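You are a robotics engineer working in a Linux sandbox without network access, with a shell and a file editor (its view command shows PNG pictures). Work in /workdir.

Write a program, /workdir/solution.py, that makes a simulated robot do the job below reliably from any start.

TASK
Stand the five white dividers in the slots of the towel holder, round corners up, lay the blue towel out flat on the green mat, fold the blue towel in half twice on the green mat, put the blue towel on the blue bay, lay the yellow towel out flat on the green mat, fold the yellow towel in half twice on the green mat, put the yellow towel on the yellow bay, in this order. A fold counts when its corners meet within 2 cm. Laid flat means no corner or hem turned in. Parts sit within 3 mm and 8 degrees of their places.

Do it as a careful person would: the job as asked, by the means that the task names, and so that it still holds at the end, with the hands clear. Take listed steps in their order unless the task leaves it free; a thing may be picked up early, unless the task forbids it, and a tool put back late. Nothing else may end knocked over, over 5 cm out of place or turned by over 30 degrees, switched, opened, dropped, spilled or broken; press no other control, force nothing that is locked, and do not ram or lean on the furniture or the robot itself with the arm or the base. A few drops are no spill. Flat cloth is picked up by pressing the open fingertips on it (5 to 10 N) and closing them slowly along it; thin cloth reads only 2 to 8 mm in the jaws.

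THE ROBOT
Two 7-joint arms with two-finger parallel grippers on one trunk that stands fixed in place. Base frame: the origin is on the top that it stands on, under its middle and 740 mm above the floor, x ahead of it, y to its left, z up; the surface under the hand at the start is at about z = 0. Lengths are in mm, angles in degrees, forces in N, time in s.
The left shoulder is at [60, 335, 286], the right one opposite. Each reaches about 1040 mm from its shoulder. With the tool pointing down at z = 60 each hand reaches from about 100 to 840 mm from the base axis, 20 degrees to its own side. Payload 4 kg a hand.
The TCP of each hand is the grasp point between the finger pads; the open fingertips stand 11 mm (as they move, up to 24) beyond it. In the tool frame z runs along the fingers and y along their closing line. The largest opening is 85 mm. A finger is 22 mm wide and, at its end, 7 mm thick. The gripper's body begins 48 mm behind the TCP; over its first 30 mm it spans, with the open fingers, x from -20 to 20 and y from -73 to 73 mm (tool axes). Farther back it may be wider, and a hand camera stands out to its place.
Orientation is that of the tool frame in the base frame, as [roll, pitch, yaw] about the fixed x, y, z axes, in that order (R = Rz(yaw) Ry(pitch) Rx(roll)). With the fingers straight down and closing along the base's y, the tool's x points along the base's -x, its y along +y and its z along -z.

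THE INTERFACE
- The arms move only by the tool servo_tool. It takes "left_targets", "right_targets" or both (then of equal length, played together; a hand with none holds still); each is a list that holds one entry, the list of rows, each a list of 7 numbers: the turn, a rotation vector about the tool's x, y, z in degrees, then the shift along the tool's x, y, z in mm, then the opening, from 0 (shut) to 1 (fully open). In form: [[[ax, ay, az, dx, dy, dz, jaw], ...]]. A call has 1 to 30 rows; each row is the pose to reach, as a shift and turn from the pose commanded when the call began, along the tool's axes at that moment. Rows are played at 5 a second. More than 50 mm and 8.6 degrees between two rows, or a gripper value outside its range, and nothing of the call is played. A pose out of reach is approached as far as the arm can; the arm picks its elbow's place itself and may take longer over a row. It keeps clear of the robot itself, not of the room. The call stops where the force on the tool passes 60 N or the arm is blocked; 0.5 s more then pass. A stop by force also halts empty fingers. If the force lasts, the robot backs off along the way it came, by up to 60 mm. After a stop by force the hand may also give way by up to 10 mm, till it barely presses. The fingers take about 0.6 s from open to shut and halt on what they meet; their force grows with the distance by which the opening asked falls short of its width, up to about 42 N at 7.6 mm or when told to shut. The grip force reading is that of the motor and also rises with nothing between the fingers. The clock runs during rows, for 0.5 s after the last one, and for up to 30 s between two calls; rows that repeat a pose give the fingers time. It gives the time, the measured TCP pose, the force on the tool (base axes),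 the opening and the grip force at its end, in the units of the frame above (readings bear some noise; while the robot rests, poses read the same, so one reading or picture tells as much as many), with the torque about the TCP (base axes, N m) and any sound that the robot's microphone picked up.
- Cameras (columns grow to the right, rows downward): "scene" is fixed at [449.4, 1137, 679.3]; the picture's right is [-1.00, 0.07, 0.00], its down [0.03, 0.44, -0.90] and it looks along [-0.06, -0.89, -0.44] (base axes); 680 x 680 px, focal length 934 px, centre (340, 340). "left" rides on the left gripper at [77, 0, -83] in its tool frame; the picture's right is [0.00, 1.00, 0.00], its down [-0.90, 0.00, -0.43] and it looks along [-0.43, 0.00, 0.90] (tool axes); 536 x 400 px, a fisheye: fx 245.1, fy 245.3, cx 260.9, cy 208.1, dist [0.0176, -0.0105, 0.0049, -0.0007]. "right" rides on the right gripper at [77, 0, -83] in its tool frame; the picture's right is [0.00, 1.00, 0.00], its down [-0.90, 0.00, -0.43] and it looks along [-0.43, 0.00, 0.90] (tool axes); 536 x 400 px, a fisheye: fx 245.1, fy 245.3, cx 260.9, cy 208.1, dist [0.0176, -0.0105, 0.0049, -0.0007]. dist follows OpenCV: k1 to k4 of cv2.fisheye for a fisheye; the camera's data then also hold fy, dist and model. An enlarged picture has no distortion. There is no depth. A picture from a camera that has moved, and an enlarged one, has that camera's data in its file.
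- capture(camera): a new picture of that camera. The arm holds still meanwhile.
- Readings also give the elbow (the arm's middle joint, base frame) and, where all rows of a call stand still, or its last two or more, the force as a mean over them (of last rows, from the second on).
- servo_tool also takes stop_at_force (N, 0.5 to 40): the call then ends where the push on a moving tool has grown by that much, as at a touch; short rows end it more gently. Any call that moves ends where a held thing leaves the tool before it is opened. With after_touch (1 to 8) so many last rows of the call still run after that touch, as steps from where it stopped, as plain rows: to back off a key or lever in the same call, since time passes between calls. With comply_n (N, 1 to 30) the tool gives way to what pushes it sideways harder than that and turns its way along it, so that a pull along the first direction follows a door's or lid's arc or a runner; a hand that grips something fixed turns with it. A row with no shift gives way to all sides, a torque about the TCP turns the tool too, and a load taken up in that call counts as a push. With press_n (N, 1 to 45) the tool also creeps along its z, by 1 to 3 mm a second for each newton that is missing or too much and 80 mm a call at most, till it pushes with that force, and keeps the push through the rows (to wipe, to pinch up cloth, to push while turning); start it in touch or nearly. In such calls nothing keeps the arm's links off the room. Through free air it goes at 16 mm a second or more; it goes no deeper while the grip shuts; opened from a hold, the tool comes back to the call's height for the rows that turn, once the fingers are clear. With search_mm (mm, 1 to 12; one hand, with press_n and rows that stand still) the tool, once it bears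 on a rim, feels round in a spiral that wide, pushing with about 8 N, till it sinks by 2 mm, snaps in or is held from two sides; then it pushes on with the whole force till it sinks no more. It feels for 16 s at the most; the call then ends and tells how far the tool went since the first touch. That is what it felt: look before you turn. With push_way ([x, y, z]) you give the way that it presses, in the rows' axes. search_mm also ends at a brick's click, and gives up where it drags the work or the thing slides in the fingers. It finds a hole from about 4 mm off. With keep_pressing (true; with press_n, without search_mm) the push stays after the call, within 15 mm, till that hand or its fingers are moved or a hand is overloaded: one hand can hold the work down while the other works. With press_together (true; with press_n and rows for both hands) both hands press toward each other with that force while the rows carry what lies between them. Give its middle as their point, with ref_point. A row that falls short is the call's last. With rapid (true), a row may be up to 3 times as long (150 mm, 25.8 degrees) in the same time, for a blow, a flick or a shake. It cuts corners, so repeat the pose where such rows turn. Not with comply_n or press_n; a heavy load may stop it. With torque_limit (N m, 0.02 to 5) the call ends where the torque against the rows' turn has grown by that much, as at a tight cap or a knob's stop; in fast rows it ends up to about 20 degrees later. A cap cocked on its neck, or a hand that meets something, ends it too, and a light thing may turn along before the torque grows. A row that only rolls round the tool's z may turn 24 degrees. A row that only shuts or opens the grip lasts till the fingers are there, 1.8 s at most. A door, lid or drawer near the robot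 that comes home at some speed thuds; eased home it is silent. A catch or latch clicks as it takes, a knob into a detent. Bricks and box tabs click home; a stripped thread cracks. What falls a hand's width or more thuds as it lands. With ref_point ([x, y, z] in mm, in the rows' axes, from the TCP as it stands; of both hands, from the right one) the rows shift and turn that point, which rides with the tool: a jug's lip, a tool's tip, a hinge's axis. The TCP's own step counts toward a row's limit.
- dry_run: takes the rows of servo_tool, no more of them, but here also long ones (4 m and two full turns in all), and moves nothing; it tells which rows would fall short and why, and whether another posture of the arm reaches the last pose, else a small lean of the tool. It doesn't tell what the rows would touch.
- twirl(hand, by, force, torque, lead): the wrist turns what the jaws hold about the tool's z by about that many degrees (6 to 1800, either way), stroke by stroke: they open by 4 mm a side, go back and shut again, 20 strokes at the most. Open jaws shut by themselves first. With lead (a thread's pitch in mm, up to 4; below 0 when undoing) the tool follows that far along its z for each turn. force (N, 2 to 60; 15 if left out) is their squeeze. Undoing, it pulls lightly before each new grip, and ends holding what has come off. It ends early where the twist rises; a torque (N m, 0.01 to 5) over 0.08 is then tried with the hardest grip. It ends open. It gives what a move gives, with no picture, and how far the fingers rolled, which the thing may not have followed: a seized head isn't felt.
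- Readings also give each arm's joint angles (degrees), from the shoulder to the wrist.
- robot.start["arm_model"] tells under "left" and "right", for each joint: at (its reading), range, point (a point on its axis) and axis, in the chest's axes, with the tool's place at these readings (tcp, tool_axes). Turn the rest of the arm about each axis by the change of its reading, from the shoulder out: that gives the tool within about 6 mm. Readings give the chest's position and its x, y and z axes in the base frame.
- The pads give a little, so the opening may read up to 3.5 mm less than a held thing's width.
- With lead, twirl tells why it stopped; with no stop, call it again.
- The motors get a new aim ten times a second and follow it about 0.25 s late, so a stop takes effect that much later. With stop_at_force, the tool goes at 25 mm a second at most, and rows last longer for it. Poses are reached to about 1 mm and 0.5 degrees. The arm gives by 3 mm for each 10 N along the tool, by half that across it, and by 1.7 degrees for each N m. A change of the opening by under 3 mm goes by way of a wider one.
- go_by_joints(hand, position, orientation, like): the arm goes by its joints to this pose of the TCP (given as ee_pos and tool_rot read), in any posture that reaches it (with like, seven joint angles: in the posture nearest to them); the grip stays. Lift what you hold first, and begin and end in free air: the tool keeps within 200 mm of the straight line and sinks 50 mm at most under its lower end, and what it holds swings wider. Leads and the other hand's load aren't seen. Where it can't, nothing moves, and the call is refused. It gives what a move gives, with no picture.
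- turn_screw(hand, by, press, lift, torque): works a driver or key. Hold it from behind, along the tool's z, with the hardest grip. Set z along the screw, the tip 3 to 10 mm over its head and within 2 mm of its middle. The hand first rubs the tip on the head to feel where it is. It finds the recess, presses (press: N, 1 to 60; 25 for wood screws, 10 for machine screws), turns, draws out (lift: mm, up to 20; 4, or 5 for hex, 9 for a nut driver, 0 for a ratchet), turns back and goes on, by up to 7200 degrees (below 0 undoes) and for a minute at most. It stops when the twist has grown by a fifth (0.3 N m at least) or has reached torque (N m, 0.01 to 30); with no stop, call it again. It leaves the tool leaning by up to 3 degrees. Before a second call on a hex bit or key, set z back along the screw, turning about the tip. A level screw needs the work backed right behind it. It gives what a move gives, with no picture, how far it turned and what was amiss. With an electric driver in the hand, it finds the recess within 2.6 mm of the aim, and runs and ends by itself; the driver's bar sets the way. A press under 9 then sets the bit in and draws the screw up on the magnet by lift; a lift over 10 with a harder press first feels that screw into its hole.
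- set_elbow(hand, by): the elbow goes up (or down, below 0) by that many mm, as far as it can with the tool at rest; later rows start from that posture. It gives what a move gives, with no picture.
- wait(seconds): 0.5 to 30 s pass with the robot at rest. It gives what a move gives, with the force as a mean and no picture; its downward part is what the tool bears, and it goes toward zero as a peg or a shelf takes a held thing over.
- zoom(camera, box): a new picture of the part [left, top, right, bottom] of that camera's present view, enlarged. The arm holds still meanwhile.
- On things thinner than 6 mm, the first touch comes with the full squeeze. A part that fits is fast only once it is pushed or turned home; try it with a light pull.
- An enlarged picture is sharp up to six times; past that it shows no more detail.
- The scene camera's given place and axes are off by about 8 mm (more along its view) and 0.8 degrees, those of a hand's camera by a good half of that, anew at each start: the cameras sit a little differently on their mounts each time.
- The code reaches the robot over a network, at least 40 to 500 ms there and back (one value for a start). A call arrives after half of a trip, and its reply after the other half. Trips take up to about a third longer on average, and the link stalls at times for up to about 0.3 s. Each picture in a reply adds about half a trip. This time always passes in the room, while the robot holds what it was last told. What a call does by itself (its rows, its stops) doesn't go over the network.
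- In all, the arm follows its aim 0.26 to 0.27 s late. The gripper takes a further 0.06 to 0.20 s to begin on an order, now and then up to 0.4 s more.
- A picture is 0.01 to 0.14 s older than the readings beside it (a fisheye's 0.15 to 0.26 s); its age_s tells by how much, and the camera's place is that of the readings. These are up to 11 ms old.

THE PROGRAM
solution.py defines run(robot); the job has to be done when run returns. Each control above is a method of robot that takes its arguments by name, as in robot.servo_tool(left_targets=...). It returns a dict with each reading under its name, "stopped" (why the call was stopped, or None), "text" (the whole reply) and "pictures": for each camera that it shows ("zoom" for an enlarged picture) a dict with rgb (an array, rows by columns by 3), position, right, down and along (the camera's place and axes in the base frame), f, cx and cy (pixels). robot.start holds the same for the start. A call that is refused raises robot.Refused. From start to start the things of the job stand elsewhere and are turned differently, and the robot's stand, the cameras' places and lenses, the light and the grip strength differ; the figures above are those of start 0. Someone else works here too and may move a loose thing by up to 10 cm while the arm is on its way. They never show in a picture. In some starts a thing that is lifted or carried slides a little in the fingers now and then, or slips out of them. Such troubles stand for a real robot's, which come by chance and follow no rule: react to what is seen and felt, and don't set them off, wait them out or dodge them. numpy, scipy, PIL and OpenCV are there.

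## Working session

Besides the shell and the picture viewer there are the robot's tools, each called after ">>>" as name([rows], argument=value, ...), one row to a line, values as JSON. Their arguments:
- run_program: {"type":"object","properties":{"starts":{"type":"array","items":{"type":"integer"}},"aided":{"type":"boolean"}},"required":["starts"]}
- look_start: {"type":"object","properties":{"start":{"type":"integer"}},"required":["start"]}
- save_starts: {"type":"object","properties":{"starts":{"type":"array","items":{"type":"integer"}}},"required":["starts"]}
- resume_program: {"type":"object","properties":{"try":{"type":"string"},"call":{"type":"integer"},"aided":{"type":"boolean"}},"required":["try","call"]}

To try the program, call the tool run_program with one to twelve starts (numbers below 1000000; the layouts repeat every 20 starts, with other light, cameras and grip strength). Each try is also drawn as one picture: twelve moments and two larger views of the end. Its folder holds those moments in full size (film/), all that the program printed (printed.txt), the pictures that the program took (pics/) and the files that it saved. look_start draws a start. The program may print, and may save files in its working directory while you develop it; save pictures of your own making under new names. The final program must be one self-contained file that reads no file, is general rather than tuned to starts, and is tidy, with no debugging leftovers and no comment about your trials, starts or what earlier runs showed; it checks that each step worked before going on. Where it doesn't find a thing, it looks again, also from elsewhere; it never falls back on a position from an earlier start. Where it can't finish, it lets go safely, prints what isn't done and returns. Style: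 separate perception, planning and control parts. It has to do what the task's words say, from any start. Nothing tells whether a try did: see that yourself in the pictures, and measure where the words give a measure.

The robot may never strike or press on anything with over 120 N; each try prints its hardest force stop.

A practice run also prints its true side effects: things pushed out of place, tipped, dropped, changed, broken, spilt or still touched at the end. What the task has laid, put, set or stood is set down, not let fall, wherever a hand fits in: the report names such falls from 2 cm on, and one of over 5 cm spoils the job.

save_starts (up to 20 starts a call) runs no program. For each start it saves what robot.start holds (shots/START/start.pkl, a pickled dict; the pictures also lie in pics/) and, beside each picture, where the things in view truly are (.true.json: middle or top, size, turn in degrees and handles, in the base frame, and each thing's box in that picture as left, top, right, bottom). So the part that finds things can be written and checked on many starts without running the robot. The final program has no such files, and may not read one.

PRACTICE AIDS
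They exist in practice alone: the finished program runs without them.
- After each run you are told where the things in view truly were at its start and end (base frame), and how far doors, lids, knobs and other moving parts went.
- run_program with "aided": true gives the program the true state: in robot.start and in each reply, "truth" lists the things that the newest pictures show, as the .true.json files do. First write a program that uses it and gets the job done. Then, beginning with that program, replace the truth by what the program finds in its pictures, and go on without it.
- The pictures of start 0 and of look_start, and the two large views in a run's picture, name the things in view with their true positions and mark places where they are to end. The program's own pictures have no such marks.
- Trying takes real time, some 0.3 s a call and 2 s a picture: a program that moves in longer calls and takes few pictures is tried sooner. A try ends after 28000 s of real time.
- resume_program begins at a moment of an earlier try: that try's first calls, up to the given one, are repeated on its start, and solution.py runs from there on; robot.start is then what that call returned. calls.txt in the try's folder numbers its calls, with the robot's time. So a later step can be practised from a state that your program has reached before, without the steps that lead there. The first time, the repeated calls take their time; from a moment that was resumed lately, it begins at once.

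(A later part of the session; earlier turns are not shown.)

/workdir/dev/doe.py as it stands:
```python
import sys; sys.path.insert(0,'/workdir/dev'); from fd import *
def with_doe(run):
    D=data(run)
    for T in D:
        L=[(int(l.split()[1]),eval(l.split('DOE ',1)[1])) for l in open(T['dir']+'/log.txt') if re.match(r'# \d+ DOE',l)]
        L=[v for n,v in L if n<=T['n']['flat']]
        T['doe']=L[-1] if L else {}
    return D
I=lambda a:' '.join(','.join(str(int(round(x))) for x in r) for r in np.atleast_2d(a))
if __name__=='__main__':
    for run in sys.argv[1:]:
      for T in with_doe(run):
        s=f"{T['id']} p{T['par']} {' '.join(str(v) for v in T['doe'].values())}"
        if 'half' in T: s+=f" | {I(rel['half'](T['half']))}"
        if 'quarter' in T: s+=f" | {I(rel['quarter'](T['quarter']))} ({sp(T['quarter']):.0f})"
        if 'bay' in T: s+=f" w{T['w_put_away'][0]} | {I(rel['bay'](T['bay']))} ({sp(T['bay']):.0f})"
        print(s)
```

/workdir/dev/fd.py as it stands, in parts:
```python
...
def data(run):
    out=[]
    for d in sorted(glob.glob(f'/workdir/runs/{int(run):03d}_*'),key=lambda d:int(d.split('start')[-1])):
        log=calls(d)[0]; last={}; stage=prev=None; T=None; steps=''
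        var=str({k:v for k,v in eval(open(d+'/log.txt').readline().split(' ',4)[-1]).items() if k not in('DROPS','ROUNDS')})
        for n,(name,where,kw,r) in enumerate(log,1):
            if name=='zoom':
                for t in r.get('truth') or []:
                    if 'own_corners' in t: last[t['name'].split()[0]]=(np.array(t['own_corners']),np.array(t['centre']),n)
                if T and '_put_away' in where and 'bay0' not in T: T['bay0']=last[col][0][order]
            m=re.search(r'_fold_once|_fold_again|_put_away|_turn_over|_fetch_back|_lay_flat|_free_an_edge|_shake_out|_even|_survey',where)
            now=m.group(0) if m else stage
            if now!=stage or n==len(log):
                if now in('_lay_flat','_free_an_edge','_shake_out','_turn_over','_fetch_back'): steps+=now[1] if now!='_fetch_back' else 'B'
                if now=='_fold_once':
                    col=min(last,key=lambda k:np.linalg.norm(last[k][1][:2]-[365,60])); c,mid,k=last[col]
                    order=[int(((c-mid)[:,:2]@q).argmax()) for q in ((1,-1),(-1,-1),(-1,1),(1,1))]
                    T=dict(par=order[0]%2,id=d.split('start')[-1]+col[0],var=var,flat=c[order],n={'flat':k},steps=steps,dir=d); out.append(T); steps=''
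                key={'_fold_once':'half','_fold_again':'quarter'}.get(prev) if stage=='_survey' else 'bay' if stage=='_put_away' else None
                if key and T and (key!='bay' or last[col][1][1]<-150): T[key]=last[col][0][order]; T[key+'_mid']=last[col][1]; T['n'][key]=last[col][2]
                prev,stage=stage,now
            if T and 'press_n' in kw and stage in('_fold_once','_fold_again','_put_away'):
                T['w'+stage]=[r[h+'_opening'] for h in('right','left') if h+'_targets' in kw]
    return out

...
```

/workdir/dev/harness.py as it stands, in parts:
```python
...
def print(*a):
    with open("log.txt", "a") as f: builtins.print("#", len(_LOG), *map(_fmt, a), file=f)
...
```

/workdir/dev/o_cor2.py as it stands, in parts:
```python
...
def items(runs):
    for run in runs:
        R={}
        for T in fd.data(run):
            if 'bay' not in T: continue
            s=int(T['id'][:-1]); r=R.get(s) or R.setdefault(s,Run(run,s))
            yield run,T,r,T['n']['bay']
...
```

>>> run_program(starts=[0,1,2,3,4,5,6,7,8,9,10,11], aided=true)

```text
start 0: the program ran to its end; ended at 867 s after 288 calls; force stops 0; side effects: none; picture: runs/068_start0/film.png
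truly, at the start (base frame, mm): white divider middle [599.0, -442.0, 44.0], turned 18.0 degrees; white divider middle [586.0, -402.0, 44.0], turned 18.0 degrees; white divider middle [573.0, -362.0, 44.0], turned 18.0 degrees; white divider middle [560.0, -322.0, 44.0], turned 18.0 degrees; white divider middle [547.0, -282.0, 44.0], turned 18.0 degrees; blue towel middle [281.0, 348.0, 23.0], its own corners [[221.0, 386.0, 3.0], [297.0, 330.0, 4.0], [364.0, 234.0, 12.0], [226.0, 411.0, 38.0]], 27% lying open; green mat top [365.0, 60.0, 0.0], turned -90.0 degrees; blue bay top [305.0, -237.0, 12.0], turned -90.0 degrees; yellow towel middle [481.0, 348.0, 23.0], its own corners [[421.0, 386.0, 3.0], [497.0, 330.0, 4.0], [566.0, 236.0, 12.0], [426.0, 409.0, 37.0]], 27% lying open; yellow bay top [305.0, -433.0, 12.0], turned -90.0 degrees; divider stand middle [573.0, -362.0, 9.0], turned 18.0 degrees; wooden towel holder middle [315.0, -335.0, 13.0], turned -90.0 degrees
truly, at the end (base frame, mm): white divider middle [599.0, -442.0, 44.0], turned 18.0 degrees; white divider middle [586.0, -402.0, 44.0], turned 18.0 degrees; white divider middle [573.0, -362.0, 44.0], turned 18.0 degrees; white divider middle [560.0, -322.0, 44.0], turned 18.0 degrees; white divider middle [547.0, -282.0, 44.0], turned 18.0 degrees; blue towel middle [305.0, -238.0, 28.0], its own corners [[272.0, -301.0, 29.0], [236.0, -292.0, 31.0], [230.0, -287.0, 15.0], [243.0, -294.0, 24.0]], 26% lying open; green mat top [365.0, 60.0, 0.0], turned -90.0 degrees; blue bay top [305.0, -238.0, 12.0], turned -90.0 degrees; yellow towel middle [312.0, -436.0, 24.0], its own corners [[236.0, -497.0, 18.0], [254.0, -502.0, 15.0], [264.0, -500.0, 39.0], [237.0, -488.0, 22.0]], 28% lying open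; yellow bay top [305.0, -433.0, 12.0], turned -90.0 degrees; wooden towel holder middle [315.0, -335.0, 13.0], turned -90.0 degrees; divider stand middle [573.0, -362.0, 9.0], turned 18.0 degrees

start 1: the program ran to its end; ended at 950 s after 312 calls; force stops 0; side effects: none; picture: runs/068_start1/film.png
truly, at the start (base frame, mm): white divider middle [578.0, -422.0, 44.0], turned -9.0 degrees; white divider middle [584.0, -380.0, 44.0], turned -9.0 degrees; white divider middle [591.0, -339.0, 44.0], turned -9.0 degrees; white divider middle [598.0, -297.0, 44.0], turned -9.0 degrees; white divider middle [605.0, -256.0, 44.0], turned -9.0 degrees; blue towel middle [281.0, 348.0, 23.0], its own corners [[221.0, 386.0, 3.0], [297.0, 330.0, 4.0], [364.0, 234.0, 12.0], [226.0, 411.0, 38.0]], 27% lying open; green mat top [365.0, 60.0, 0.0], turned -90.0 degrees; blue bay top [305.0, -237.0, 12.0], turned -90.0 degrees; yellow towel middle [481.0, 348.0, 23.0], its own corners [[421.0, 386.0, 3.0], [497.0, 330.0, 4.0], [566.0, 236.0, 12.0], [426.0, 409.0, 37.0]], 27% lying open; yellow bay top [305.0, -433.0, 12.0], turned -90.0 degrees; wooden towel holder middle [315.0, -335.0, 13.0], turned -90.0 degrees; divider stand middle [591.0, -339.0, 9.0], turned -9.0 degrees
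truly, at the end (base frame, mm): white divider middle [578.0, -422.0, 44.0], turned -9.0 degrees; white divider middle [584.0, -380.0, 44.0], turned -9.0 degrees; white divider middle [591.0, -339.0, 44.0], turned -9.0 degrees; white divider middle [598.0, -297.0, 44.0], turned -9.0 degrees; white divider middle [605.0, -256.0, 44.0], turned -9.0 degrees; blue towel middle [298.0, -239.0, 24.0], its own corners [[241.0, -304.0, 15.0], [223.0, -295.0, 19.0], [229.0, -299.0, 25.0], [233.0, -296.0, 32.0]], 27% lying open; green mat top [365.0, 60.0, 0.0], turned -90.0 degrees; blue bay top [305.0, -238.0, 12.0], turned -90.0 degrees; yellow towel middle [294.0, -443.0, 24.0], its own corners [[231.0, -512.0, 15.0], [216.0, -500.0, 24.0], [219.0, -489.0, 28.0], [239.0, -499.0, 32.0]], 28% lying open; yellow bay top [305.0, -433.0, 12.0], turned -90.0 degrees; wooden towel holder middle [315.0, -335.0, 13.0], turned -90.0 degrees

start 2: the program ran to its end; ended at 752 s after 278 calls; force stops 0; side effects: none; picture: runs/068_start2/film.png
truly, at the start (base frame, mm): white divider middle [542.0, -426.0, 44.0], turned -4.0 degrees; white divider middle [545.0, -384.0, 44.0], turned -4.0 degrees; white divider middle [548.0, -342.0, 44.0], turned -4.0 degrees; white divider middle [551.0, -300.0, 44.0], turned -4.0 degrees; white divider middle [553.0, -258.0, 44.0], turned -4.0 degrees; blue towel middle [281.0, 348.0, 23.0], its own corners [[221.0, 386.0, 3.0], [297.0, 330.0, 4.0], [364.0, 234.0, 12.0], [226.0, 411.0, 38.0]], 27% lying open; green mat top [365.0, 60.0, 0.0], turned -90.0 degrees; blue bay top [305.0, -237.0, 12.0], turned -90.0 degrees; yellow towel middle [481.0, 348.0, 23.0], its own corners [[421.0, 386.0, 3.0], [497.0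, 330.0, 4.0], [566.0, 236.0, 12.0], [426.0, 409.0, 37.0]], 27% lying open; yellow bay top [305.0, -433.0, 12.0], turned -90.0 degrees; divider stand middle [548.0, -342.0, 9.0], turned -4.0 degrees; wooden towel holder middle [315.0, -335.0, 13.0], turned -90.0 degrees
truly, at the end (base frame, mm): white divider middle [542.0, -426.0, 44.0], turned -4.0 degrees; white divider middle [545.0, -384.0, 44.0], turned -4.0 degrees; white divider middle [548.0, -342.0, 44.0], turned -4.0 degrees; white divider middle [551.0, -300.0, 44.0], turned -4.0 degrees; white divider middle [553.0, -258.0, 44.0], turned -4.0 degrees; blue towel middle [310.0, -240.0, 27.0], its own corners [[247.0, -297.0, 15.0], [243.0, -280.0, 16.0], [256.0, -299.0, 48.0], [264.0, -310.0, 44.0]], 26% lying open; green mat top [365.0, 60.0, 0.0], turned -90.0 degrees; blue bay top [305.0, -237.0, 12.0], turned -90.0 degrees; yellow towel middle [293.0, -438.0, 25.0], its own corners [[241.0, -508.0, 16.0], [214.0, -492.0, 22.0], [226.0, -500.0, 27.0], [231.0, -497.0, 33.0]], 27% lying open; yellow bay top [305.0, -432.0, 12.0], turned -90.0 degrees; wooden towel holder middle [315.0, -335.0, 13.0], turned -90.0 degrees; divider stand middle [548.0, -342.0, 9.0], turned -4.0 degrees

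start 3: the program ran to its end; ended at 797 s after 282 calls; force stops 0; side effects: none; picture: runs/068_start3/film.png
truly, at the start (base frame, mm): white divider middle [599.0, -400.0, 44.0], turned -1.0 degrees; white divider middle [600.0, -358.0, 44.0], turned -1.0 degrees; white divider middle [600.0, -316.0, 44.0], turned -1.0 degrees; white divider middle [601.0, -274.0, 44.0], turned -1.0 degrees; white divider middle [602.0, -232.0, 44.0], turned -1.0 degrees; blue towel middle [281.0, 348.0, 23.0], its own corners [[221.0, 386.0, 3.0], [297.0, 330.0, 4.0], [364.0, 234.0, 12.0], [226.0, 411.0, 38.0]], 27% lying open; green mat top [365.0, 60.0, 0.0], turned -90.0 degrees; blue bay top [305.0, -237.0, 12.0], turned -90.0 degrees; yellow towel middle [481.0, 348.0, 23.0], its own corners [[421.0, 386.0, 3.0], [497.0, 330.0, 4.0], [566.0, 236.0, 12.0], [426.0, 409.0, 37.0]], 27% lying open; yellow bay top [305.0, -433.0, 12.0], turned -90.0 degrees; divider stand middle [600.0, -316.0, 9.0], turned -1.0 degrees; wooden towel holder middle [315.0, -335.0, 13.0], turned -90.0 degrees
truly, at the end (base frame, mm): white divider middle [599.0, -400.0, 44.0], turned -1.0 degrees; white divider middle [600.0, -358.0, 44.0], turned -1.0 degrees; white divider middle [600.0, -316.0, 44.0], turned -1.0 degrees; white divider middle [601.0, -274.0, 44.0], turned -1.0 degrees; white divider middle [602.0, -232.0, 44.0], turned -1.0 degrees; blue towel middle [293.0, -241.0, 24.0], its own corners [[228.0, -300.0, 15.0], [214.0, -297.0, 23.0], [216.0, -298.0, 29.0], [240.0, -298.0, 33.0]], 28% lying open; green mat top [365.0, 60.0, 0.0], turned -90.0 degrees; blue bay top [305.0, -237.0, 12.0], turned -90.0 degrees; yellow towel middle [296.0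, -431.0, 25.0], its own corners [[239.0, -494.0, 15.0], [234.0, -505.0, 25.0], [218.0, -482.0, 21.0], [237.0, -492.0, 38.0]], 28% lying open; yellow bay top [305.0, -432.0, 12.0], turned -90.0 degrees; wooden towel holder middle [315.0, -335.0, 13.0], turned -90.0 degrees

start 4: the program ran to its end; ended at 912 s after 301 calls; force stops 0; side effects: none; picture: runs/068_start4/film.png
truly, at the start (base frame, mm): white divider middle [559.0, -425.0, 44.0], turned 7.0 degrees; white divider middle [554.0, -383.0, 44.0], turned 7.0 degrees; white divider middle [548.0, -342.0, 44.0], turned 7.0 degrees; white divider middle [543.0, -300.0, 44.0], turned 7.0 degrees; white divider middle [538.0, -258.0, 44.0], turned 7.0 degrees; blue towel middle [281.0, 348.0, 23.0], its own corners [[221.0, 386.0, 3.0], [297.0, 330.0, 4.0], [364.0, 234.0, 12.0], [226.0, 411.0, 38.0]], 27% lying open; green mat top [365.0, 60.0, 0.0], turned -90.0 degrees; blue bay top [305.0, -237.0, 12.0], turned -90.0 degrees; yellow towel middle [481.0, 348.0, 23.0], its own corners [[421.0, 386.0, 3.0], [497.0, 330.0, 4.0], [566.0, 236.0, 12.0], [426.0, 409.0, 37.0]], 27% lying open; yellow bay top [305.0, -433.0, 12.0], turned -90.0 degrees; divider stand middle [548.0, -342.0, 9.0], turned 7.0 degrees; wooden towel holder middle [315.0, -335.0, 13.0], turned -90.0 degrees
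truly, at the end (base frame, mm): white divider middle [559.0, -425.0, 44.0], turned 7.0 degrees; white divider middle [554.0, -383.0, 44.0], turned 7.0 degrees; white divider middle [548.0, -342.0, 44.0], turned 7.0 degrees; white divider middle [543.0, -300.0, 44.0], turned 7.0 degrees; white divider middle [538.0, -258.0, 44.0], turned 7.0 degrees; blue towel middle [301.0, -239.0, 24.0], its own corners [[237.0, -309.0, 15.0], [227.0, -302.0, 25.0], [231.0, -291.0, 30.0], [256.0, -308.0, 28.0]], 27% lying open; green mat top [365.0, 60.0, 0.0], turned -90.0 degrees; blue bay top [305.0, -237.0, 12.0], turned -90.0 degrees; yellow towel middle [311.0, -438.0, 26.0], its own corners [[243.0, -502.0, 15.0], [235.0, -498.0, 23.0], [239.0, -482.0, 28.0], [260.0, -502.0, 35.0]], 26% lying open; yellow bay top [305.0, -432.0, 12.0], turned -90.0 degrees; wooden towel holder middle [315.0, -335.0, 13.0], turned -90.0 degrees; divider stand middle [548.0, -342.0, 9.0], turned 7.0 degrees

start 5: the program ran to its end; ended at 760 s after 279 calls; force stops 0; side effects: none; picture: runs/068_start5/film.png
truly, at the start (base frame, mm): white divider middle [565.0, -410.0, 44.0], turned -21.0 degrees; white divider middle [580.0, -370.0, 44.0], turned -21.0 degrees; white divider middle [595.0, -331.0, 44.0], turned -21.0 degrees; white divider middle [610.0, -292.0, 44.0], turned -21.0 degrees; white divider middle [624.0, -253.0, 44.0], turned -21.0 degrees; blue towel middle [281.0, 348.0, 23.0], its own corners [[221.0, 386.0, 3.0], [297.0, 330.0, 4.0], [364.0, 234.0, 12.0], [226.0, 411.0, 38.0]], 27% lying open; green mat top [365.0, 60.0, 0.0], turned -90.0 degrees; blue bay top [305.0, -237.0, 12.0], turned -90.0 degrees; yellow towel middle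 [481.0, 348.0, 23.0], its own corners [[421.0, 386.0, 3.0], [497.0, 330.0, 4.0], [566.0, 236.0, 12.0], [426.0, 409.0, 37.0]], 27% lying open; yellow bay top [305.0, -433.0, 12.0], turned -90.0 degrees; divider stand middle [595.0, -331.0, 9.0], turned -21.0 degrees; wooden towel holder middle [315.0, -335.0, 13.0], turned -90.0 degrees
truly, at the end (base frame, mm): white divider middle [565.0, -410.0, 44.0], turned -21.0 degrees; white divider middle [580.0, -370.0, 44.0], turned -21.0 degrees; white divider middle [595.0, -331.0, 44.0], turned -21.0 degrees; white divider middle [610.0, -292.0, 44.0], turned -21.0 degrees; white divider middle [624.0, -253.0, 44.0], turned -21.0 degrees; blue towel middle [320.0, -243.0, 27.0], its own corners [[259.0, -312.0, 20.0], [245.0, -298.0, 20.0], [260.0, -292.0, 46.0], [268.0, -303.0, 48.0]], 27% lying open; green mat top [365.0, 60.0, 0.0], turned -90.0 degrees; blue bay top [305.0, -238.0, 12.0], turned -90.0 degrees; yellow towel middle [307.0, -440.0, 26.0], its own corners [[240.0, -516.0, 15.0], [229.0, -499.0, 23.0], [247.0, -481.0, 39.0], [253.0, -498.0, 36.0]], 29% lying open; yellow bay top [305.0, -433.0, 12.0], turned -90.0 degrees; wooden towel holder middle [315.0, -335.0, 13.0], turned -90.0 degrees

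start 6: the program ran to its end; ended at 832 s after 300 calls; force stops 0; side effects: none; picture: runs/068_start6/film.png
truly, at the start (base frame, mm): white divider middle [557.0, -441.0, 44.0], turned -6.0 degrees; white divider middle [561.0, -399.0, 44.0], turned -6.0 degrees; white divider middle [566.0, -358.0, 44.0], turned -6.0 degrees; white divider middle [570.0, -316.0, 44.0], turned -6.0 degrees; white divider middle [575.0, -274.0, 44.0], turned -6.0 degrees; blue towel middle [281.0, 348.0, 23.0], its own corners [[221.0, 386.0, 3.0], [297.0, 330.0, 4.0], [364.0, 234.0, 12.0], [226.0, 411.0, 38.0]], 27% lying open; green mat top [365.0, 60.0, 0.0], turned -90.0 degrees; blue bay top [305.0, -237.0, 12.0], turned -90.0 degrees; yellow towel middle [481.0, 348.0, 23.0], its own corners [[421.0, 386.0, 3.0], [497.0, 330.0, 4.0], [566.0, 236.0, 12.0], [426.0, 409.0, 37.0]], 27% lying open; yellow bay top [305.0, -433.0, 12.0], turned -90.0 degrees; wooden towel holder middle [315.0, -335.0, 13.0], turned -90.0 degrees; divider stand middle [566.0, -358.0, 9.0], turned -6.0 degrees
truly, at the end (base frame, mm): white divider middle [557.0, -441.0, 44.0], turned -6.0 degrees; white divider middle [561.0, -399.0, 44.0], turned -6.0 degrees; white divider middle [566.0, -358.0, 44.0], turned -6.0 degrees; white divider middle [570.0, -316.0, 44.0], turned -6.0 degrees; white divider middle [575.0, -274.0, 44.0], turned -6.0 degrees; blue towel middle [310.0, -240.0, 24.0], its own corners [[260.0, -308.0, 15.0], [249.0, -302.0, 30.0], [248.0, -306.0, 23.0], [243.0, -306.0, 15.0]], 27% lying open; green mat top [365.0, 60.0, 0.0], turned -90.0 degrees; blue bay top [305.0, -237.0, 12.0], turned -90.0 degrees; yellow towel middle [300.0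, -435.0, 24.0], its own corners [[242.0, -504.0, 15.0], [231.0, -503.0, 26.0], [233.0, -497.0, 31.0], [260.0, -503.0, 30.0]], 27% lying open; yellow bay top [305.0, -432.0, 12.0], turned -90.0 degrees; wooden towel holder middle [315.0, -335.0, 13.0], turned -90.0 degrees; divider stand middle [566.0, -358.0, 9.0], turned -6.0 degrees

start 7: the program ran to its end; ended at 757 s after 271 calls; force stops 0; side effects: none; picture: runs/068_start7/film.png
truly, at the start (base frame, mm): white divider middle [558.0, -388.0, 44.0], turned -11.0 degrees; white divider middle [566.0, -346.0, 44.0], turned -11.0 degrees; white divider middle [574.0, -305.0, 44.0], turned -11.0 degrees; white divider middle [582.0, -264.0, 44.0], turned -11.0 degrees; white divider middle [590.0, -223.0, 44.0], turned -11.0 degrees; blue towel middle [281.0, 348.0, 23.0], its own corners [[221.0, 386.0, 3.0], [297.0, 330.0, 4.0], [364.0, 234.0, 12.0], [226.0, 411.0, 38.0]], 27% lying open; green mat top [365.0, 60.0, 0.0], turned -90.0 degrees; blue bay top [305.0, -237.0, 12.0], turned -90.0 degrees; yellow towel middle [481.0, 348.0, 23.0], its own corners [[421.0, 386.0, 3.0], [497.0, 330.0, 4.0], [566.0, 236.0, 12.0], [426.0, 409.0, 37.0]], 27% lying open; yellow bay top [305.0, -433.0, 12.0], turned -90.0 degrees; divider stand middle [574.0, -305.0, 9.0], turned -11.0 degrees; wooden towel holder middle [315.0, -335.0, 13.0], turned -90.0 degrees
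truly, at the end (base frame, mm): white divider middle [558.0, -388.0, 44.0], turned -11.0 degrees; white divider middle [566.0, -346.0, 44.0], turned -11.0 degrees; white divider middle [574.0, -305.0, 44.0], turned -11.0 degrees; white divider middle [582.0, -264.0, 44.0], turned -11.0 degrees; white divider middle [590.0, -223.0, 44.0], turned -11.0 degrees; blue towel middle [285.0, -240.0, 27.0], its own corners [[226.0, -300.0, 15.0], [213.0, -296.0, 18.0], [215.0, -302.0, 29.0], [234.0, -304.0, 38.0]], 26% lying open; green mat top [365.0, 60.0, 0.0], turned -90.0 degrees; blue bay top [305.0, -237.0, 12.0], turned -90.0 degrees; yellow towel middle [303.0, -436.0, 25.0], its own corners [[254.0, -489.0, 19.0], [228.0, -497.0, 20.0], [228.0, -488.0, 31.0], [249.0, -503.0, 34.0]], 26% lying open; yellow bay top [305.0, -432.0, 12.0], turned -90.0 degrees; wooden towel holder middle [315.0, -335.0, 13.0], turned -90.0 degrees; divider stand middle [574.0, -305.0, 9.0], turned -11.0 degrees

start 8: the program ran to its end; ended at 658 s after 252 calls; force stops 0; side effects: none; picture: runs/068_start8/film.png
truly, at the start (base frame, mm): white divider middle [612.0, -402.0, 44.0], turned 11.0 degrees; white divider middle [604.0, -361.0, 44.0], turned 11.0 degrees; white divider middle [596.0, -320.0, 44.0], turned 11.0 degrees; white divider middle [588.0, -279.0, 44.0], turned 11.0 degrees; white divider middle [580.0, -238.0, 44.0], turned 11.0 degrees; blue towel middle [281.0, 348.0, 23.0], its own corners [[221.0, 386.0, 3.0], [297.0, 330.0, 4.0], [364.0, 234.0, 12.0], [226.0, 411.0, 38.0]], 27% lying open; green mat top [365.0, 60.0, 0.0], turned -90.0 degrees; blue bay top [305.0, -237.0, 12.0], turned -90.0 degrees; yellow towel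 middle [481.0, 348.0, 23.0], its own corners [[421.0, 386.0, 3.0], [497.0, 330.0, 4.0], [566.0, 236.0, 12.0], [426.0, 409.0, 37.0]], 27% lying open; yellow bay top [305.0, -433.0, 12.0], turned -90.0 degrees; divider stand middle [596.0, -320.0, 9.0], turned 11.0 degrees; wooden towel holder middle [315.0, -335.0, 13.0], turned -90.0 degrees
truly, at the end (base frame, mm): white divider middle [612.0, -402.0, 44.0], turned 11.0 degrees; white divider middle [604.0, -361.0, 44.0], turned 11.0 degrees; white divider middle [596.0, -320.0, 44.0], turned 11.0 degrees; white divider middle [588.0, -279.0, 44.0], turned 11.0 degrees; white divider middle [580.0, -238.0, 44.0], turned 11.0 degrees; blue towel middle [286.0, -236.0, 24.0], its own corners [[233.0, -312.0, 15.0], [239.0, -301.0, 34.0], [223.0, -304.0, 23.0], [223.0, -308.0, 15.0]], 27% lying open; green mat top [365.0, 60.0, 0.0], turned -90.0 degrees; blue bay top [305.0, -237.0, 12.0], turned -90.0 degrees; yellow towel middle [302.0, -437.0, 24.0], its own corners [[238.0, -504.0, 15.0], [256.0, -500.0, 35.0], [233.0, -497.0, 25.0], [238.0, -509.0, 23.0]], 28% lying open; yellow bay top [305.0, -433.0, 12.0], turned -90.0 degrees; wooden towel holder middle [315.0, -335.0, 13.0], turned -90.0 degrees

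start 9: the program ran to its end; ended at 890 s after 316 calls; force stops 0; side effects: none; picture: runs/068_start9/film.png
truly, at the start (base frame, mm): white divider middle [580.0, -417.0, 44.0], turned 13.0 degrees; white divider middle [571.0, -376.0, 44.0], turned 13.0 degrees; white divider middle [562.0, -335.0, 44.0], turned 13.0 degrees; white divider middle [553.0, -294.0, 44.0], turned 13.0 degrees; white divider middle [544.0, -253.0, 44.0], turned 13.0 degrees; blue towel middle [281.0, 348.0, 23.0], its own corners [[221.0, 386.0, 3.0], [297.0, 330.0, 4.0], [364.0, 234.0, 12.0], [226.0, 411.0, 38.0]], 27% lying open; green mat top [365.0, 60.0, 0.0], turned -90.0 degrees; blue bay top [305.0, -237.0, 12.0], turned -90.0 degrees; yellow towel middle [481.0, 348.0, 23.0], its own corners [[421.0, 386.0, 3.0], [497.0, 330.0, 4.0], [566.0, 236.0, 12.0], [426.0, 409.0, 37.0]], 27% lying open; yellow bay top [305.0, -433.0, 12.0], turned -90.0 degrees; divider stand middle [562.0, -335.0, 9.0], turned 13.0 degrees; wooden towel holder middle [315.0, -335.0, 13.0], turned -90.0 degrees
truly, at the end (base frame, mm): white divider middle [580.0, -417.0, 44.0], turned 13.0 degrees; white divider middle [571.0, -376.0, 44.0], turned 13.0 degrees; white divider middle [562.0, -335.0, 44.0], turned 13.0 degrees; white divider middle [553.0, -294.0, 44.0], turned 13.0 degrees; white divider middle [544.0, -253.0, 44.0], turned 13.0 degrees; blue towel middle [310.0, -241.0, 24.0], its own corners [[234.0, -297.0, 22.0], [247.0, -294.0, 15.0], [264.0, -309.0, 38.0], [239.0, -303.0, 24.0]], 28% lying open; green mat top [365.0, 60.0, 0.0], turned -90.0 degrees; blue bay top [305.0, -238.0, 12.0], turned -90.0 degrees; yellow towel middle [313.0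, -438.0, 24.0], its own corners [[240.0, -497.0, 18.0], [237.0, -493.0, 24.0], [267.0, -505.0, 32.0], [251.0, -501.0, 15.0]], 28% lying open; yellow bay top [305.0, -433.0, 12.0], turned -90.0 degrees; wooden towel holder middle [315.0, -335.0, 13.0], turned -90.0 degrees; divider stand middle [562.0, -335.0, 9.0], turned 13.0 degrees

start 10: the program ran to its end; ended at 777 s after 266 calls; force stops 0; side effects: none; picture: runs/068_start10/film.png
truly, at the start (base frame, mm): white divider middle [570.0, -441.0, 44.0], turned 3.0 degrees; white divider middle [567.0, -399.0, 44.0], turned 3.0 degrees; white divider middle [565.0, -357.0, 44.0], turned 3.0 degrees; white divider middle [562.0, -315.0, 44.0], turned 3.0 degrees; white divider middle [560.0, -273.0, 44.0], turned 3.0 degrees; blue towel middle [281.0, 348.0, 23.0], its own corners [[221.0, 386.0, 3.0], [297.0, 330.0, 4.0], [364.0, 234.0, 12.0], [226.0, 411.0, 38.0]], 27% lying open; green mat top [365.0, 60.0, 0.0], turned -90.0 degrees; blue bay top [305.0, -237.0, 12.0], turned -90.0 degrees; yellow towel middle [481.0, 348.0, 23.0], its own corners [[421.0, 386.0, 3.0], [497.0, 330.0, 4.0], [566.0, 236.0, 12.0], [426.0, 409.0, 37.0]], 27% lying open; yellow bay top [305.0, -433.0, 12.0], turned -90.0 degrees; wooden towel holder middle [315.0, -335.0, 13.0], turned -90.0 degrees; divider stand middle [565.0, -357.0, 9.0], turned 3.0 degrees
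truly, at the end (base frame, mm): white divider middle [570.0, -441.0, 44.0], turned 3.0 degrees; white divider middle [567.0, -399.0, 44.0], turned 3.0 degrees; white divider middle [565.0, -357.0, 44.0], turned 3.0 degrees; white divider middle [562.0, -315.0, 44.0], turned 3.0 degrees; white divider middle [560.0, -273.0, 44.0], turned 3.0 degrees; blue towel middle [314.0, -243.0, 25.0], its own corners [[244.0, -303.0, 15.0], [258.0, -300.0, 37.0], [253.0, -303.0, 26.0], [232.0, -299.0, 22.0]], 27% lying open; green mat top [365.0, 60.0, 0.0], turned -90.0 degrees; blue bay top [305.0, -237.0, 12.0], turned -90.0 degrees; yellow towel middle [308.0, -442.0, 26.0], its own corners [[248.0, -510.0, 15.0], [238.0, -501.0, 18.0], [238.0, -482.0, 31.0], [254.0, -505.0, 50.0]], 27% lying open; yellow bay top [305.0, -432.0, 12.0], turned -90.0 degrees; wooden towel holder middle [315.0, -335.0, 13.0], turned -90.0 degrees; divider stand middle [565.0, -357.0, 9.0], turned 3.0 degrees

start 11: the program ran to its end; ended at 735 s after 277 calls; force stops 0; side effects: none; picture: runs/068_start11/film.png
truly, at the start (base frame, mm): white divider middle [594.0, -413.0, 44.0], turned 6.0 degrees; white divider middle [589.0, -371.0, 44.0], turned 6.0 degrees; white divider middle [585.0, -329.0, 44.0], turned 6.0 degrees; white divider middle [580.0, -288.0, 44.0], turned 6.0 degrees; white divider middle [576.0, -246.0, 44.0], turned 6.0 degrees; blue towel middle [281.0, 348.0, 23.0], its own corners [[221.0, 386.0, 3.0], [297.0, 330.0, 4.0], [364.0, 234.0, 12.0], [226.0, 411.0, 38.0]], 27% lying open; green mat top [365.0, 60.0, 0.0], turned -90.0 degrees; blue bay top [305.0, -237.0, 12.0], turned -90.0 degrees; yellow towel middle [481.0,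 348.0, 23.0], its own corners [[421.0, 386.0, 3.0], [497.0, 330.0, 4.0], [566.0, 236.0, 12.0], [426.0, 409.0, 37.0]], 27% lying open; yellow bay top [305.0, -433.0, 12.0], turned -90.0 degrees; wooden towel holder middle [315.0, -335.0, 13.0], turned -90.0 degrees; divider stand middle [585.0, -329.0, 9.0], turned 6.0 degrees
truly, at the end (base frame, mm): white divider middle [594.0, -413.0, 44.0], turned 6.0 degrees; white divider middle [589.0, -371.0, 44.0], turned 6.0 degrees; white divider middle [585.0, -329.0, 44.0], turned 6.0 degrees; white divider middle [580.0, -288.0, 44.0], turned 6.0 degrees; white divider middle [576.0, -246.0, 44.0], turned 6.0 degrees; blue towel middle [302.0, -240.0, 25.0], its own corners [[240.0, -305.0, 15.0], [229.0, -301.0, 22.0], [229.0, -293.0, 25.0], [253.0, -307.0, 30.0]], 27% lying open; green mat top [365.0, 60.0, 0.0], turned -90.0 degrees; blue bay top [305.0, -238.0, 12.0], turned -90.0 degrees; yellow towel middle [303.0, -441.0, 27.0], its own corners [[243.0, -511.0, 15.0], [249.0, -493.0, 41.0], [248.0, -499.0, 30.0], [228.0, -500.0, 15.0]], 27% lying open; yellow bay top [305.0, -433.0, 12.0], turned -90.0 degrees; wooden towel holder middle [315.0, -335.0, 13.0], turned -90.0 degrees; divider stand middle [585.0, -329.0, 9.0], turned 6.0 degrees
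```

```bash
cd /workdir; cat > dev/o_car.py <<'E'
import sys; sys.path.insert(0,'/workdir/dev'); from doe import *
def carries(run):
    return [dict(eval(l.split('CARRY ',1)[1]),id=d.split('start')[-1]+':'+l.split()[1]) for d in sorted(glob.glob(f'/workdir/runs/{int(run):03d}_*')) for l in open(d+'/log.txt') if ' CARRY ' in l]
if __name__=='__main__':
    C=[c for r in sys.argv[1:] for c in carries(r)]
    for c in C: c['d']=np.subtract(c['b'],c['a'])
    print(len(C)); bad=[c for c in C if np.abs(c['d']).max()>22]
    for c in bad: print('gross',{k:v for k,v in c.items() if k not in 'abd'},I(c['a']),'|',I(c['d']))
    C=[c for c in C if np.abs(c['d']).max()<=22]
    for k in [k for k in C[0] if k not in('a','b','d','w','zt','id')]:
        for v in sorted({c[k] for c in C}):
            d=np.array([c['d'] for c in C if c[k]==v]); print(k,v,len(d),'mean',I(d.mean(0)),'sd',I(d.std(0)),'rms %.1f'%np.sqrt((d.var(0).sum()+(d[:,1]-d[:,2]).var(0).sum()+(d[:,0]-d[:,2]).var(0).sum())/10))
E
python3 dev/o_car.py 68; python3 dev/doe.py 68 | cut -d'w' -f1 | sort -k3,5
```

```text
92
depth 62 51 mean 0,-1 0,0 1,1 sd 4,5 5,5 5,6 rms 4.9
depth 74 41 mean -3,-3 -4,-2 -2,0 sd 6,6 4,5 5,6 rms 5.1
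press 9 47 mean -2,-2 -2,-1 0,0 sd 5,5 5,5 5,6 rms 4.7
press 16 45 mean -1,-2 -2,-1 0,1 sd 5,7 5,5 5,6 rms 5.4
lean 12 48 mean -1,-2 -1,0 1,2 sd 6,5 5,5 5,5 rms 4.6
lean 26 44 mean -2,-2 -2,-2 -1,-1 sd 5,7 5,5 5,7 rms 5.4
bias -18 48 mean -1,-1 -2,-1 -1,0 sd 4,6 5,5 5,6 rms 4.7
bias 0 44 mean -2,-2 -1,-1 1,2 sd 6,6 4,5 5,7 rms 5.3
rz 11 34 mean -1,-3 0,-1 2,1 sd 5,7 4,5 5,7 rms 5.4
rz 15 26 mean -1,1 -1,1 1,2 sd 4,5 4,4 5,5 rms 4.6
rz 32 32 mean -2,-4 -4,-3 -3,-1 sd 6,4 5,5 4,6 rms 4.6
drag 0 46 mean 0,-2 -1,-1 0,1 sd 4,5 5,5 5,7 rms 4.8
drag 10 46 mean -3,-2 -2,-1 0,1 sd 6,6 5,5 5,6 rms 5.3
k 0 24 mean -2,-6 -1,-1 0,0 sd 4,5 4,5 5,7 rms 4.7
k 1 23 mean 0,-2 -1,-3 0,-1 sd 5,6 5,6 5,6 rms 4.8
k 2 23 mean -4,0 -4,-1 -2,2 sd 6,5 5,5 5,5 rms 5.1
k 3 22 mean 1,0 0,0 2,2 sd 5,5 4,4 4,6 rms 4.9
bay 0 68 mean -2,-2 -2,-1 -1,0 sd 5,5 5,5 5,6 rms 5.0
bay 1 24 mean 0,0 -1,0 2,2 sd 5,7 4,5 4,7 rms 5.1
par 0 80 mean -2,-2 -2,-1 0,1 sd 5,6 5,5 5,6 rms 5.2
par 1 12 mean -1,-2 0,-1 2,1 sd 3,2 4,4 5,5 rms 4.2
1b p0 42 0 46 | -5,-7 10,-14 | -3,-9 2,-2 -8,0 (10) 
2b p0 42 0 46 | -7,-3 -1,-16 | -4,-6 -9,1 -5,5 (11) 
5b p0 42 0 46 | -11,-1 -3,-19 | -9,-4 -19,-1 -14,0 (19) 
8b p0 42 0 46 | 5,-6 8,-14 | 5,-6 5,-5 1,6 (13) 
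10b p0 42 0 54 | -8,-2 9,-26 | -3,-8 2,6 -2,12 (20) 
2y p0 42 0 54 | -5,-4 8,-18 | -1,-8 2,-2 -5,5 (14) 
7b p0 42 0 54 | -4,-3 5,-17 | 2,-7 3,-3 -1,6 (13) 
8y p0 42 0 54 | 4,-1 8,-16 | 8,-4 1,-15 0,-3 (15) 
9y p1 42 0 54 | 2,-5 -2,-13 | 2,-4 -7,-8 -4,8 (16) 
11b p0 42 1 46 | 1,-9 2,-6 | 2,-11 -3,-13 2,0 (14) 
0b p0 42 1 54 | -1,-7 8,-10 | 0,-8 -10,-30 -11,-25 (32) 
0y p1 42 1 54 | 5,-6 1,-13 | 6,-7 1,-6 -1,9 (17) 
3b p0 52 0 46 | 0,-8 12,-6 | 4,-11 6,-10 -1,3 (15) 
5y p0 52 0 46 | -9,1 -11,-21 | -9,1 -16,11 -3,11 (19) 
6y p0 52 0 46 | -3,-1 1,-10 | 2,-4 2,-8 2,1 (9) 
11y p0 52 0 54 | 4,-9 6,-20 | 4,-9 -3,1 -8,5 (18) 
1y p0 52 0 54 | -6,-5 3,-14 | -2,-7 -6,-6 -4,8 (15) 
7y p0 52 0 54 | 0,-1 -8,-12 | 0,-1 -8,-7 0,8 (17) 
9b p1 52 0 54 | -4,-2 2,-10 | -2,-3 -1,-9 -1,10 (19) 
10y p0 52 1 46 | -2,-2 -8,-12 | -2,-2 -16,-7 -3,3 (17) 
3y p0 52 1 46 | 5,-4 2,-15 | 5,-4 -3,-8 3,6 (15) 
4b p0 52 1 46 | 0,-10 -5,-15 | -1,-11 -11,-7 -1,0 (13) 
6b p0 52 1 46 | 5,-11 9,-17 | 5,-10 4,-5 -3,-1 (12) 
4y p0 52 1 54 | -3,-2 -3,-16 | -2,-2 -11,-4 -1,9 (16) 
```

```bash
cd /workdir; cat > dev/o_car2.py <<'E'
import sys; sys.path.insert(0,'/workdir/dev'); from o_car import *
C=[c for r in sys.argv[1:] for c in carries(r)]
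def modes(q):
    q=np.array(q); (x2,y2),(x3,y3),(x4,y4)=q
    return [x2,x3-x4,x4,y2+y3-y4,y4,y3-y2]
names=['x21','x34','x41','S','y41','y32']
A=np.array([modes(c['a']) for c in C]); B=np.array([modes(c['b']) for c in C])
F={'depth':lambda c:(c['depth']-68)/6,'press':lambda c:(c['press']-12.5)/3.5,'lean':lambda c:(c['lean']-19)/7,'bias':lambda c:(c['bias']+9)/9,'free':lambda c:(c['rz']==32)*2-1.,'drag':lambda c:(c['drag']-5)/5}
X=np.array([[f(c) for f in F.values()] for c in C])
print('      const own  other',*F)
for i,n in enumerate(names):
    j={0:1,1:0,2:0,3:4,4:5,5:4}[i]
    M=np.c_[np.ones(len(C)),A[:,i],A[:,j],X]; w=np.linalg.lstsq(M,B[:,i],rcond=None)[0]; r=B[:,i]-M@w
    print(n,' '.join('%.2f'%x for x in w),'res %.1f'%r.std(),'| first a: %.1f sd %.1f'%(A[[c['k']==0 for c in C],i].mean(),A[[c['k']==0 for c in C],i].std()),' b: %.1f sd %.1f'%(B[:,i].mean(),B[:,i].std()), ' sd by level',*['%.1f/%.1f'%(r[X[:,k]<0].std(),r[X[:,k]>0].std()) for k in range(6)])
E
python3 dev/o_car2.py 68; python3 dev/v.py pics 68:0,4,9:_see 300 6
```

```text
      const own  other depth press lean bias free drag
x21 -2.56 0.73 0.01 -1.78 -0.19 -0.42 -0.19 -0.74 -1.21 res 4.4 | first a: 0.3 sd 4.3  b: -3.9 sd 7.2  sd by level 3.8/5.0 4.5/4.4 4.6/4.2 2.8/5.7 4.0/5.1 2.8/5.6
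x34 -1.70 1.02 -0.03 -0.60 0.11 0.39 -0.27 -0.14 -0.61 res 2.8 | first a: -1.1 sd 6.5  b: -4.2 sd 8.0  sd by level 2.8/2.9 2.8/2.9 2.9/2.7 2.6/3.1 2.8/2.8 2.8/2.9
x41 -1.34 0.94 -0.13 -1.57 -0.22 -0.64 1.10 -2.15 -0.40 res 4.0 | first a: -2.8 sd 4.0  b: -3.2 sd 8.0  sd by level 3.9/4.1 3.9/4.1 4.0/4.0 3.9/4.1 4.4/3.1 3.8/4.1
S -9.95 0.75 0.04 -0.57 0.11 0.53 -1.76 -1.52 0.20 res 5.9 | first a: -15.3 sd 5.6  b: -25.8 sd 9.5  sd by level 6.4/5.2 5.2/6.6 4.9/6.8 5.9/5.9 6.2/5.3 5.2/6.5
y41 0.68 0.88 0.05 -0.93 0.12 -1.52 0.91 -1.20 -0.36 res 5.7 | first a: 3.6 sd 7.2  b: 5.9 sd 9.7  sd by level 5.9/5.4 5.6/5.8 5.0/6.4 5.2/6.2 6.0/5.1 5.9/5.5
y32 1.77 0.85 -0.03 -0.10 0.21 -0.34 0.03 0.12 -0.65 res 4.8 | first a: 0.3 sd 7.5  b: 5.1 sd 8.5  sd by level 4.7/4.8 3.7/5.7 3.9/5.6 5.0/4.5 5.2/3.9 4.7/4.9
18 tiles
```

View /workdir/pics/sheet.jpg

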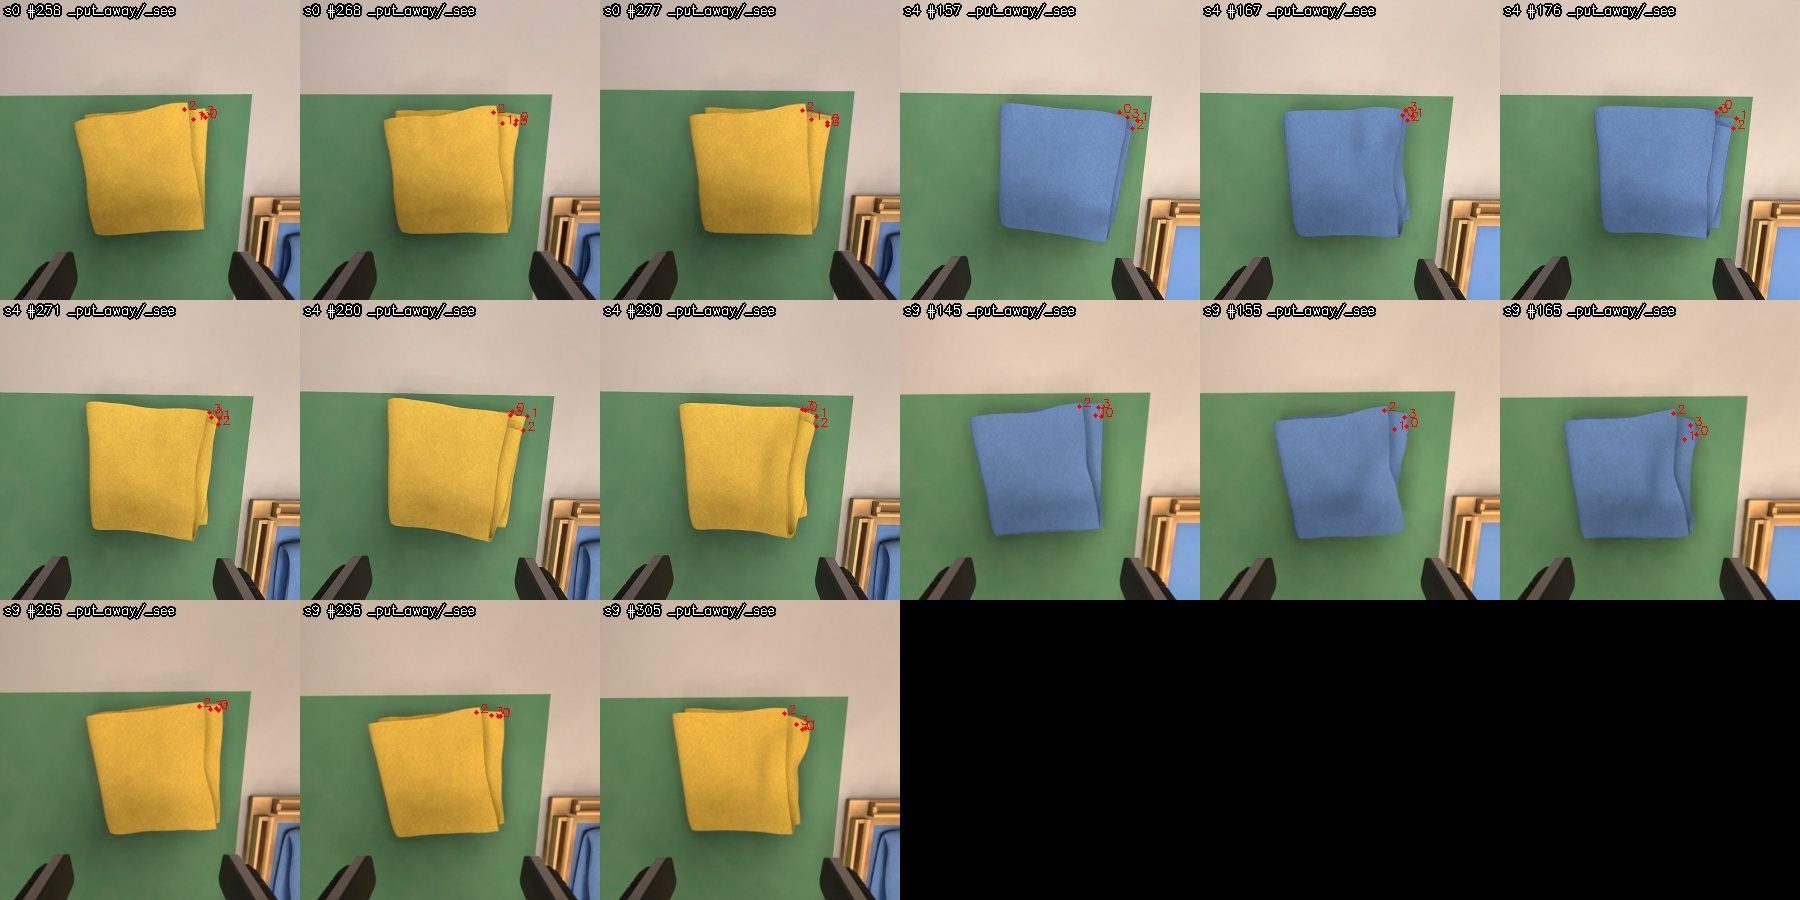

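```bash
cd /workdir; cat dev/x_iron.py dev/x_drag.py | cut -c1-210; for r in 026 027 047 048; do echo "# $r"; grep -v -E "neat|real" runs/${r}_*/log.txt | cut -c1-170 | head -12; done; grep -n "neat 1" runs/068_start{5,8}/log.txt
```

```text
def _custom_run(robot):
    _set(V)
    arms, table = _resume(robot)
    towel = Towel(arms, table, "blue"); towel.place = np.array([380.0, 60.0])
    cloth = towel._survey()
    print(_i(_corners("blue")[0]), cloth.quad(0.0))
    _far(arms, -50, 25, 510)
    for z, press in ((7.5, 0), (7, 2.0), (7, 6.0)):
        quad = cloth.quad(0.0)
        holds = {h: hold_on(h, quad_corner(quad, i), 135.0 * SIDE[h]) for h, i in (("left", 2), ("right", 1))}
        path = lambda *steps: together({h: [hold.finger_at(1, d, zz, 0.0) for d, zz in steps] for h, hold in holds.items()})
        arms.travel(path((60, 40))[0], height=100.0)
        arms.move(path((60, z), (60, z)), step=10.0)
        arms.move(path((60, z), (60, z), (60, z), (-15, z)), step=5.0, **({"press_n": press} if press else {}))
        cloth = towel._survey()
        print(z, press, _i(_corners("blue")[0]))
        _far(arms, -50, 25, 510)
def _stroke(arms, hand, start, shift, z, press, yaw):
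    q = pose(start, z + tip_reach(0.0), yaw, 0.0)
    arms.travel({hand: altered(q, rise=30)}, height=100.0)
    arms.go(hand, altered(q, rise=2), step=8.0)
    if press:
        arms.go(hand, *[q] * 5, altered(q, shift), altered(q, shift), step=2.5, press_n=press)
    else:
        arms.go(hand, q, q, altered(q, shift), altered(q, shift), step=2.5)
    print("stroke tip", arms.pose(hand)[Z] - tip_reach(0.0), arms.reading[hand + "_ft_force"])
    arms.go(hand, altered(arms.pose(hand), rise=30), step=10.0)
def _custom_run(robot):
    _set(V)
    arms, table = _resume(robot)
    towel = Towel(arms, table, "blue"); towel.folds = 2; towel.place = np.array([460.0, -20.0])
    def show(tag):
        cloth = towel._survey(); print(tag, *_rel("blue"), _i(_corners("blue")[0][1]), _i(_corners("blue")[1])); return cloth
    cloth = show("quarter")
    for inset, shift, press in (((-30, 50), (0, -10), 1.0), ((-30, 50), (0, -10), 3.0), ((-30, 50), (0, 10), 1.5), ((-30, 40), (8, 0), 1.5)):
        c = cloth.quad(0.0)[1]
        _stroke(arms, "left", c + inset, np.array(shift, float), 24, press, 180.0)
        cloth = show(f"{shift} {press}")
# 026
# 0 variant 19 {'V': {}}
# 7 quarter [[-6,-2,6],[-6,-13,8],[-5,0,29]] [14 29] z1 3 [528,-82,3] [461,-24,12]
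# 10 stroke tip 19.7 [0.0 0.8 -0.2]
# 14 (0, -10) 1.0 [[-7,-1,5],[-6,-13,7],[-6,0,28]] [14 28] z1 4 [528,-85,4] [461,-25,12]
# 17 stroke tip 15.4 [0.0 2.3 1.9]
# 21 (0, -10) 3.0 [[-7,0,5],[-7,-12,7],[-5,1,28]] [13 28] z1 4 [527,-96,4] [463,-33,12]
# 24 stroke tip 18.0 [-0.1 -0.1 0.3]
# 28 (0, 10) 1.5 [[-6,-1,6],[-6,-12,8],[-4,3,28]] [15 28] z1 3 [528,-88,3] [462,-28,12]
# 31 stroke tip 18.6 [0.6 0.0 0.7]
# 35 (8, 0) 1.5 [[-7,-1,5],[-6,-13,7],[-2,4,28]] [17 28] z1 4 [534,-87,4] [465,-29,12]
# 027
# 0 variant 19 {'V': {}}
# 7 quarter [[-6,-2,6],[-6,-13,8],[-5,0,29]] [14 29] z1 3
# 13 pinched [[40,-19,10],[36,-13,20],[36,-22,18],[31,2,61]] [[-4,6,10],[-4,-3,8],[-9,21,51]] [24 55] tipz 12.1 15.3
# 16 lifting [[40,-19,8],[36,-14,19],[35,-23,16],[32,1,60]] [[-4,5,11],[-5,-4,8],[-8,20,52]] [24 56] tipz 49.0 14.7
# 19 hanging [[41,-17,9],[37,-11,19],[36,-20,17],[32,11,58]] [[-4,6,10],[-5,-3,8],[-9,28,49]] [31 57] tipz 133.6 14.4
# 23 laid [[40,-17,10],[36,-11,19],[35,-20,17],[31,12,58]] [[-4,6,9],[-5,-3,7],[-9,29,48]] [32 56] tipz 26.0 14.4
# 26 opened [[41,-42,-20],[37,-42,-15],[38,-37,19],[41,-22,19]] [[-4,0,5],[-3,5,39],[0,20,39]] [20 43] tipz 24.5 59.7
# 29 out [[42,-15,-81],[38,-16,-75],[38,-25,-71],[42,-6,-55]] [[-4,-1,6],[-4,-10,10],[0,9,26]] [19 27] tipz 84.4 59.7
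# 047
# 0 variant 5 {'V': {}}
# 9 [[238,-77,4],[507,-69,17],[512,195,3],[238,200,5]] [[238.9 -74.9] [509.3 -71.8] [509.5 193.7] [239.3 198.7]]
# 22 7.5 0 [[239,-78,4],[515,-78,13],[512,195,3],[238,200,5]]
# 32 7 2.0 [[263,-74,4],[538,-77,12],[543,198,3],[265,204,5]]
# 42 7 6.0 [[300,-69,4],[575,-61,12],[573,208,3],[300,208,5]]
# 048
# 0 variant 5 {'V': {'side': 1, 'STACK_BIAS': 0}}
# 15 flat [[512,-75,13],[238,-77,4],[238,200,5],[512,195,3]] [[238.7 -75.0] [512.9 -75.8] [509.6 193.5] [239.3 198.9]]
# 18 pinch [3.8 3.5]
# 25 half [[511,-77,7],[512,196,3]] [[-6,-4,4],[0,-16,11]]
# 34 pinch [8.3]
# 39 quarter [512,-76,5] [[-6,-4,4],[1,-10,6],[0,-4,21]] [10 21]
# 44 NOTE _custom_run/_put_away/rest/travel [left hand out of reach, approached as far as the arm can: row 4 (row 4: joint 4, 6 at its end (1 is at the shoulder); short b
# 48 pinch [12.5]
# 56 bay [230,-196,20] [[-30,-26,-5],[-14,-27,-5],[-12,-20,22]] [39 40]
runs/068_start5/log.txt:15:# 115 neat 1 [-3.9 6.4] [-11.8 -4.8] 95.9 7.1
runs/068_start5/log.txt:35:# 230 neat 1 [-0.8 2.3] [-9.9 -6.7] 96.9 3.2
runs/068_start8/log.txt:12:# 101 neat 1 [1.1 5.7] [-19.4 -0.5] 97.3 18.9
runs/068_start8/log.txt:29:# 204 neat 1 [1.4 7.9] [-15.6 1.6] 98.3 17.2
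```

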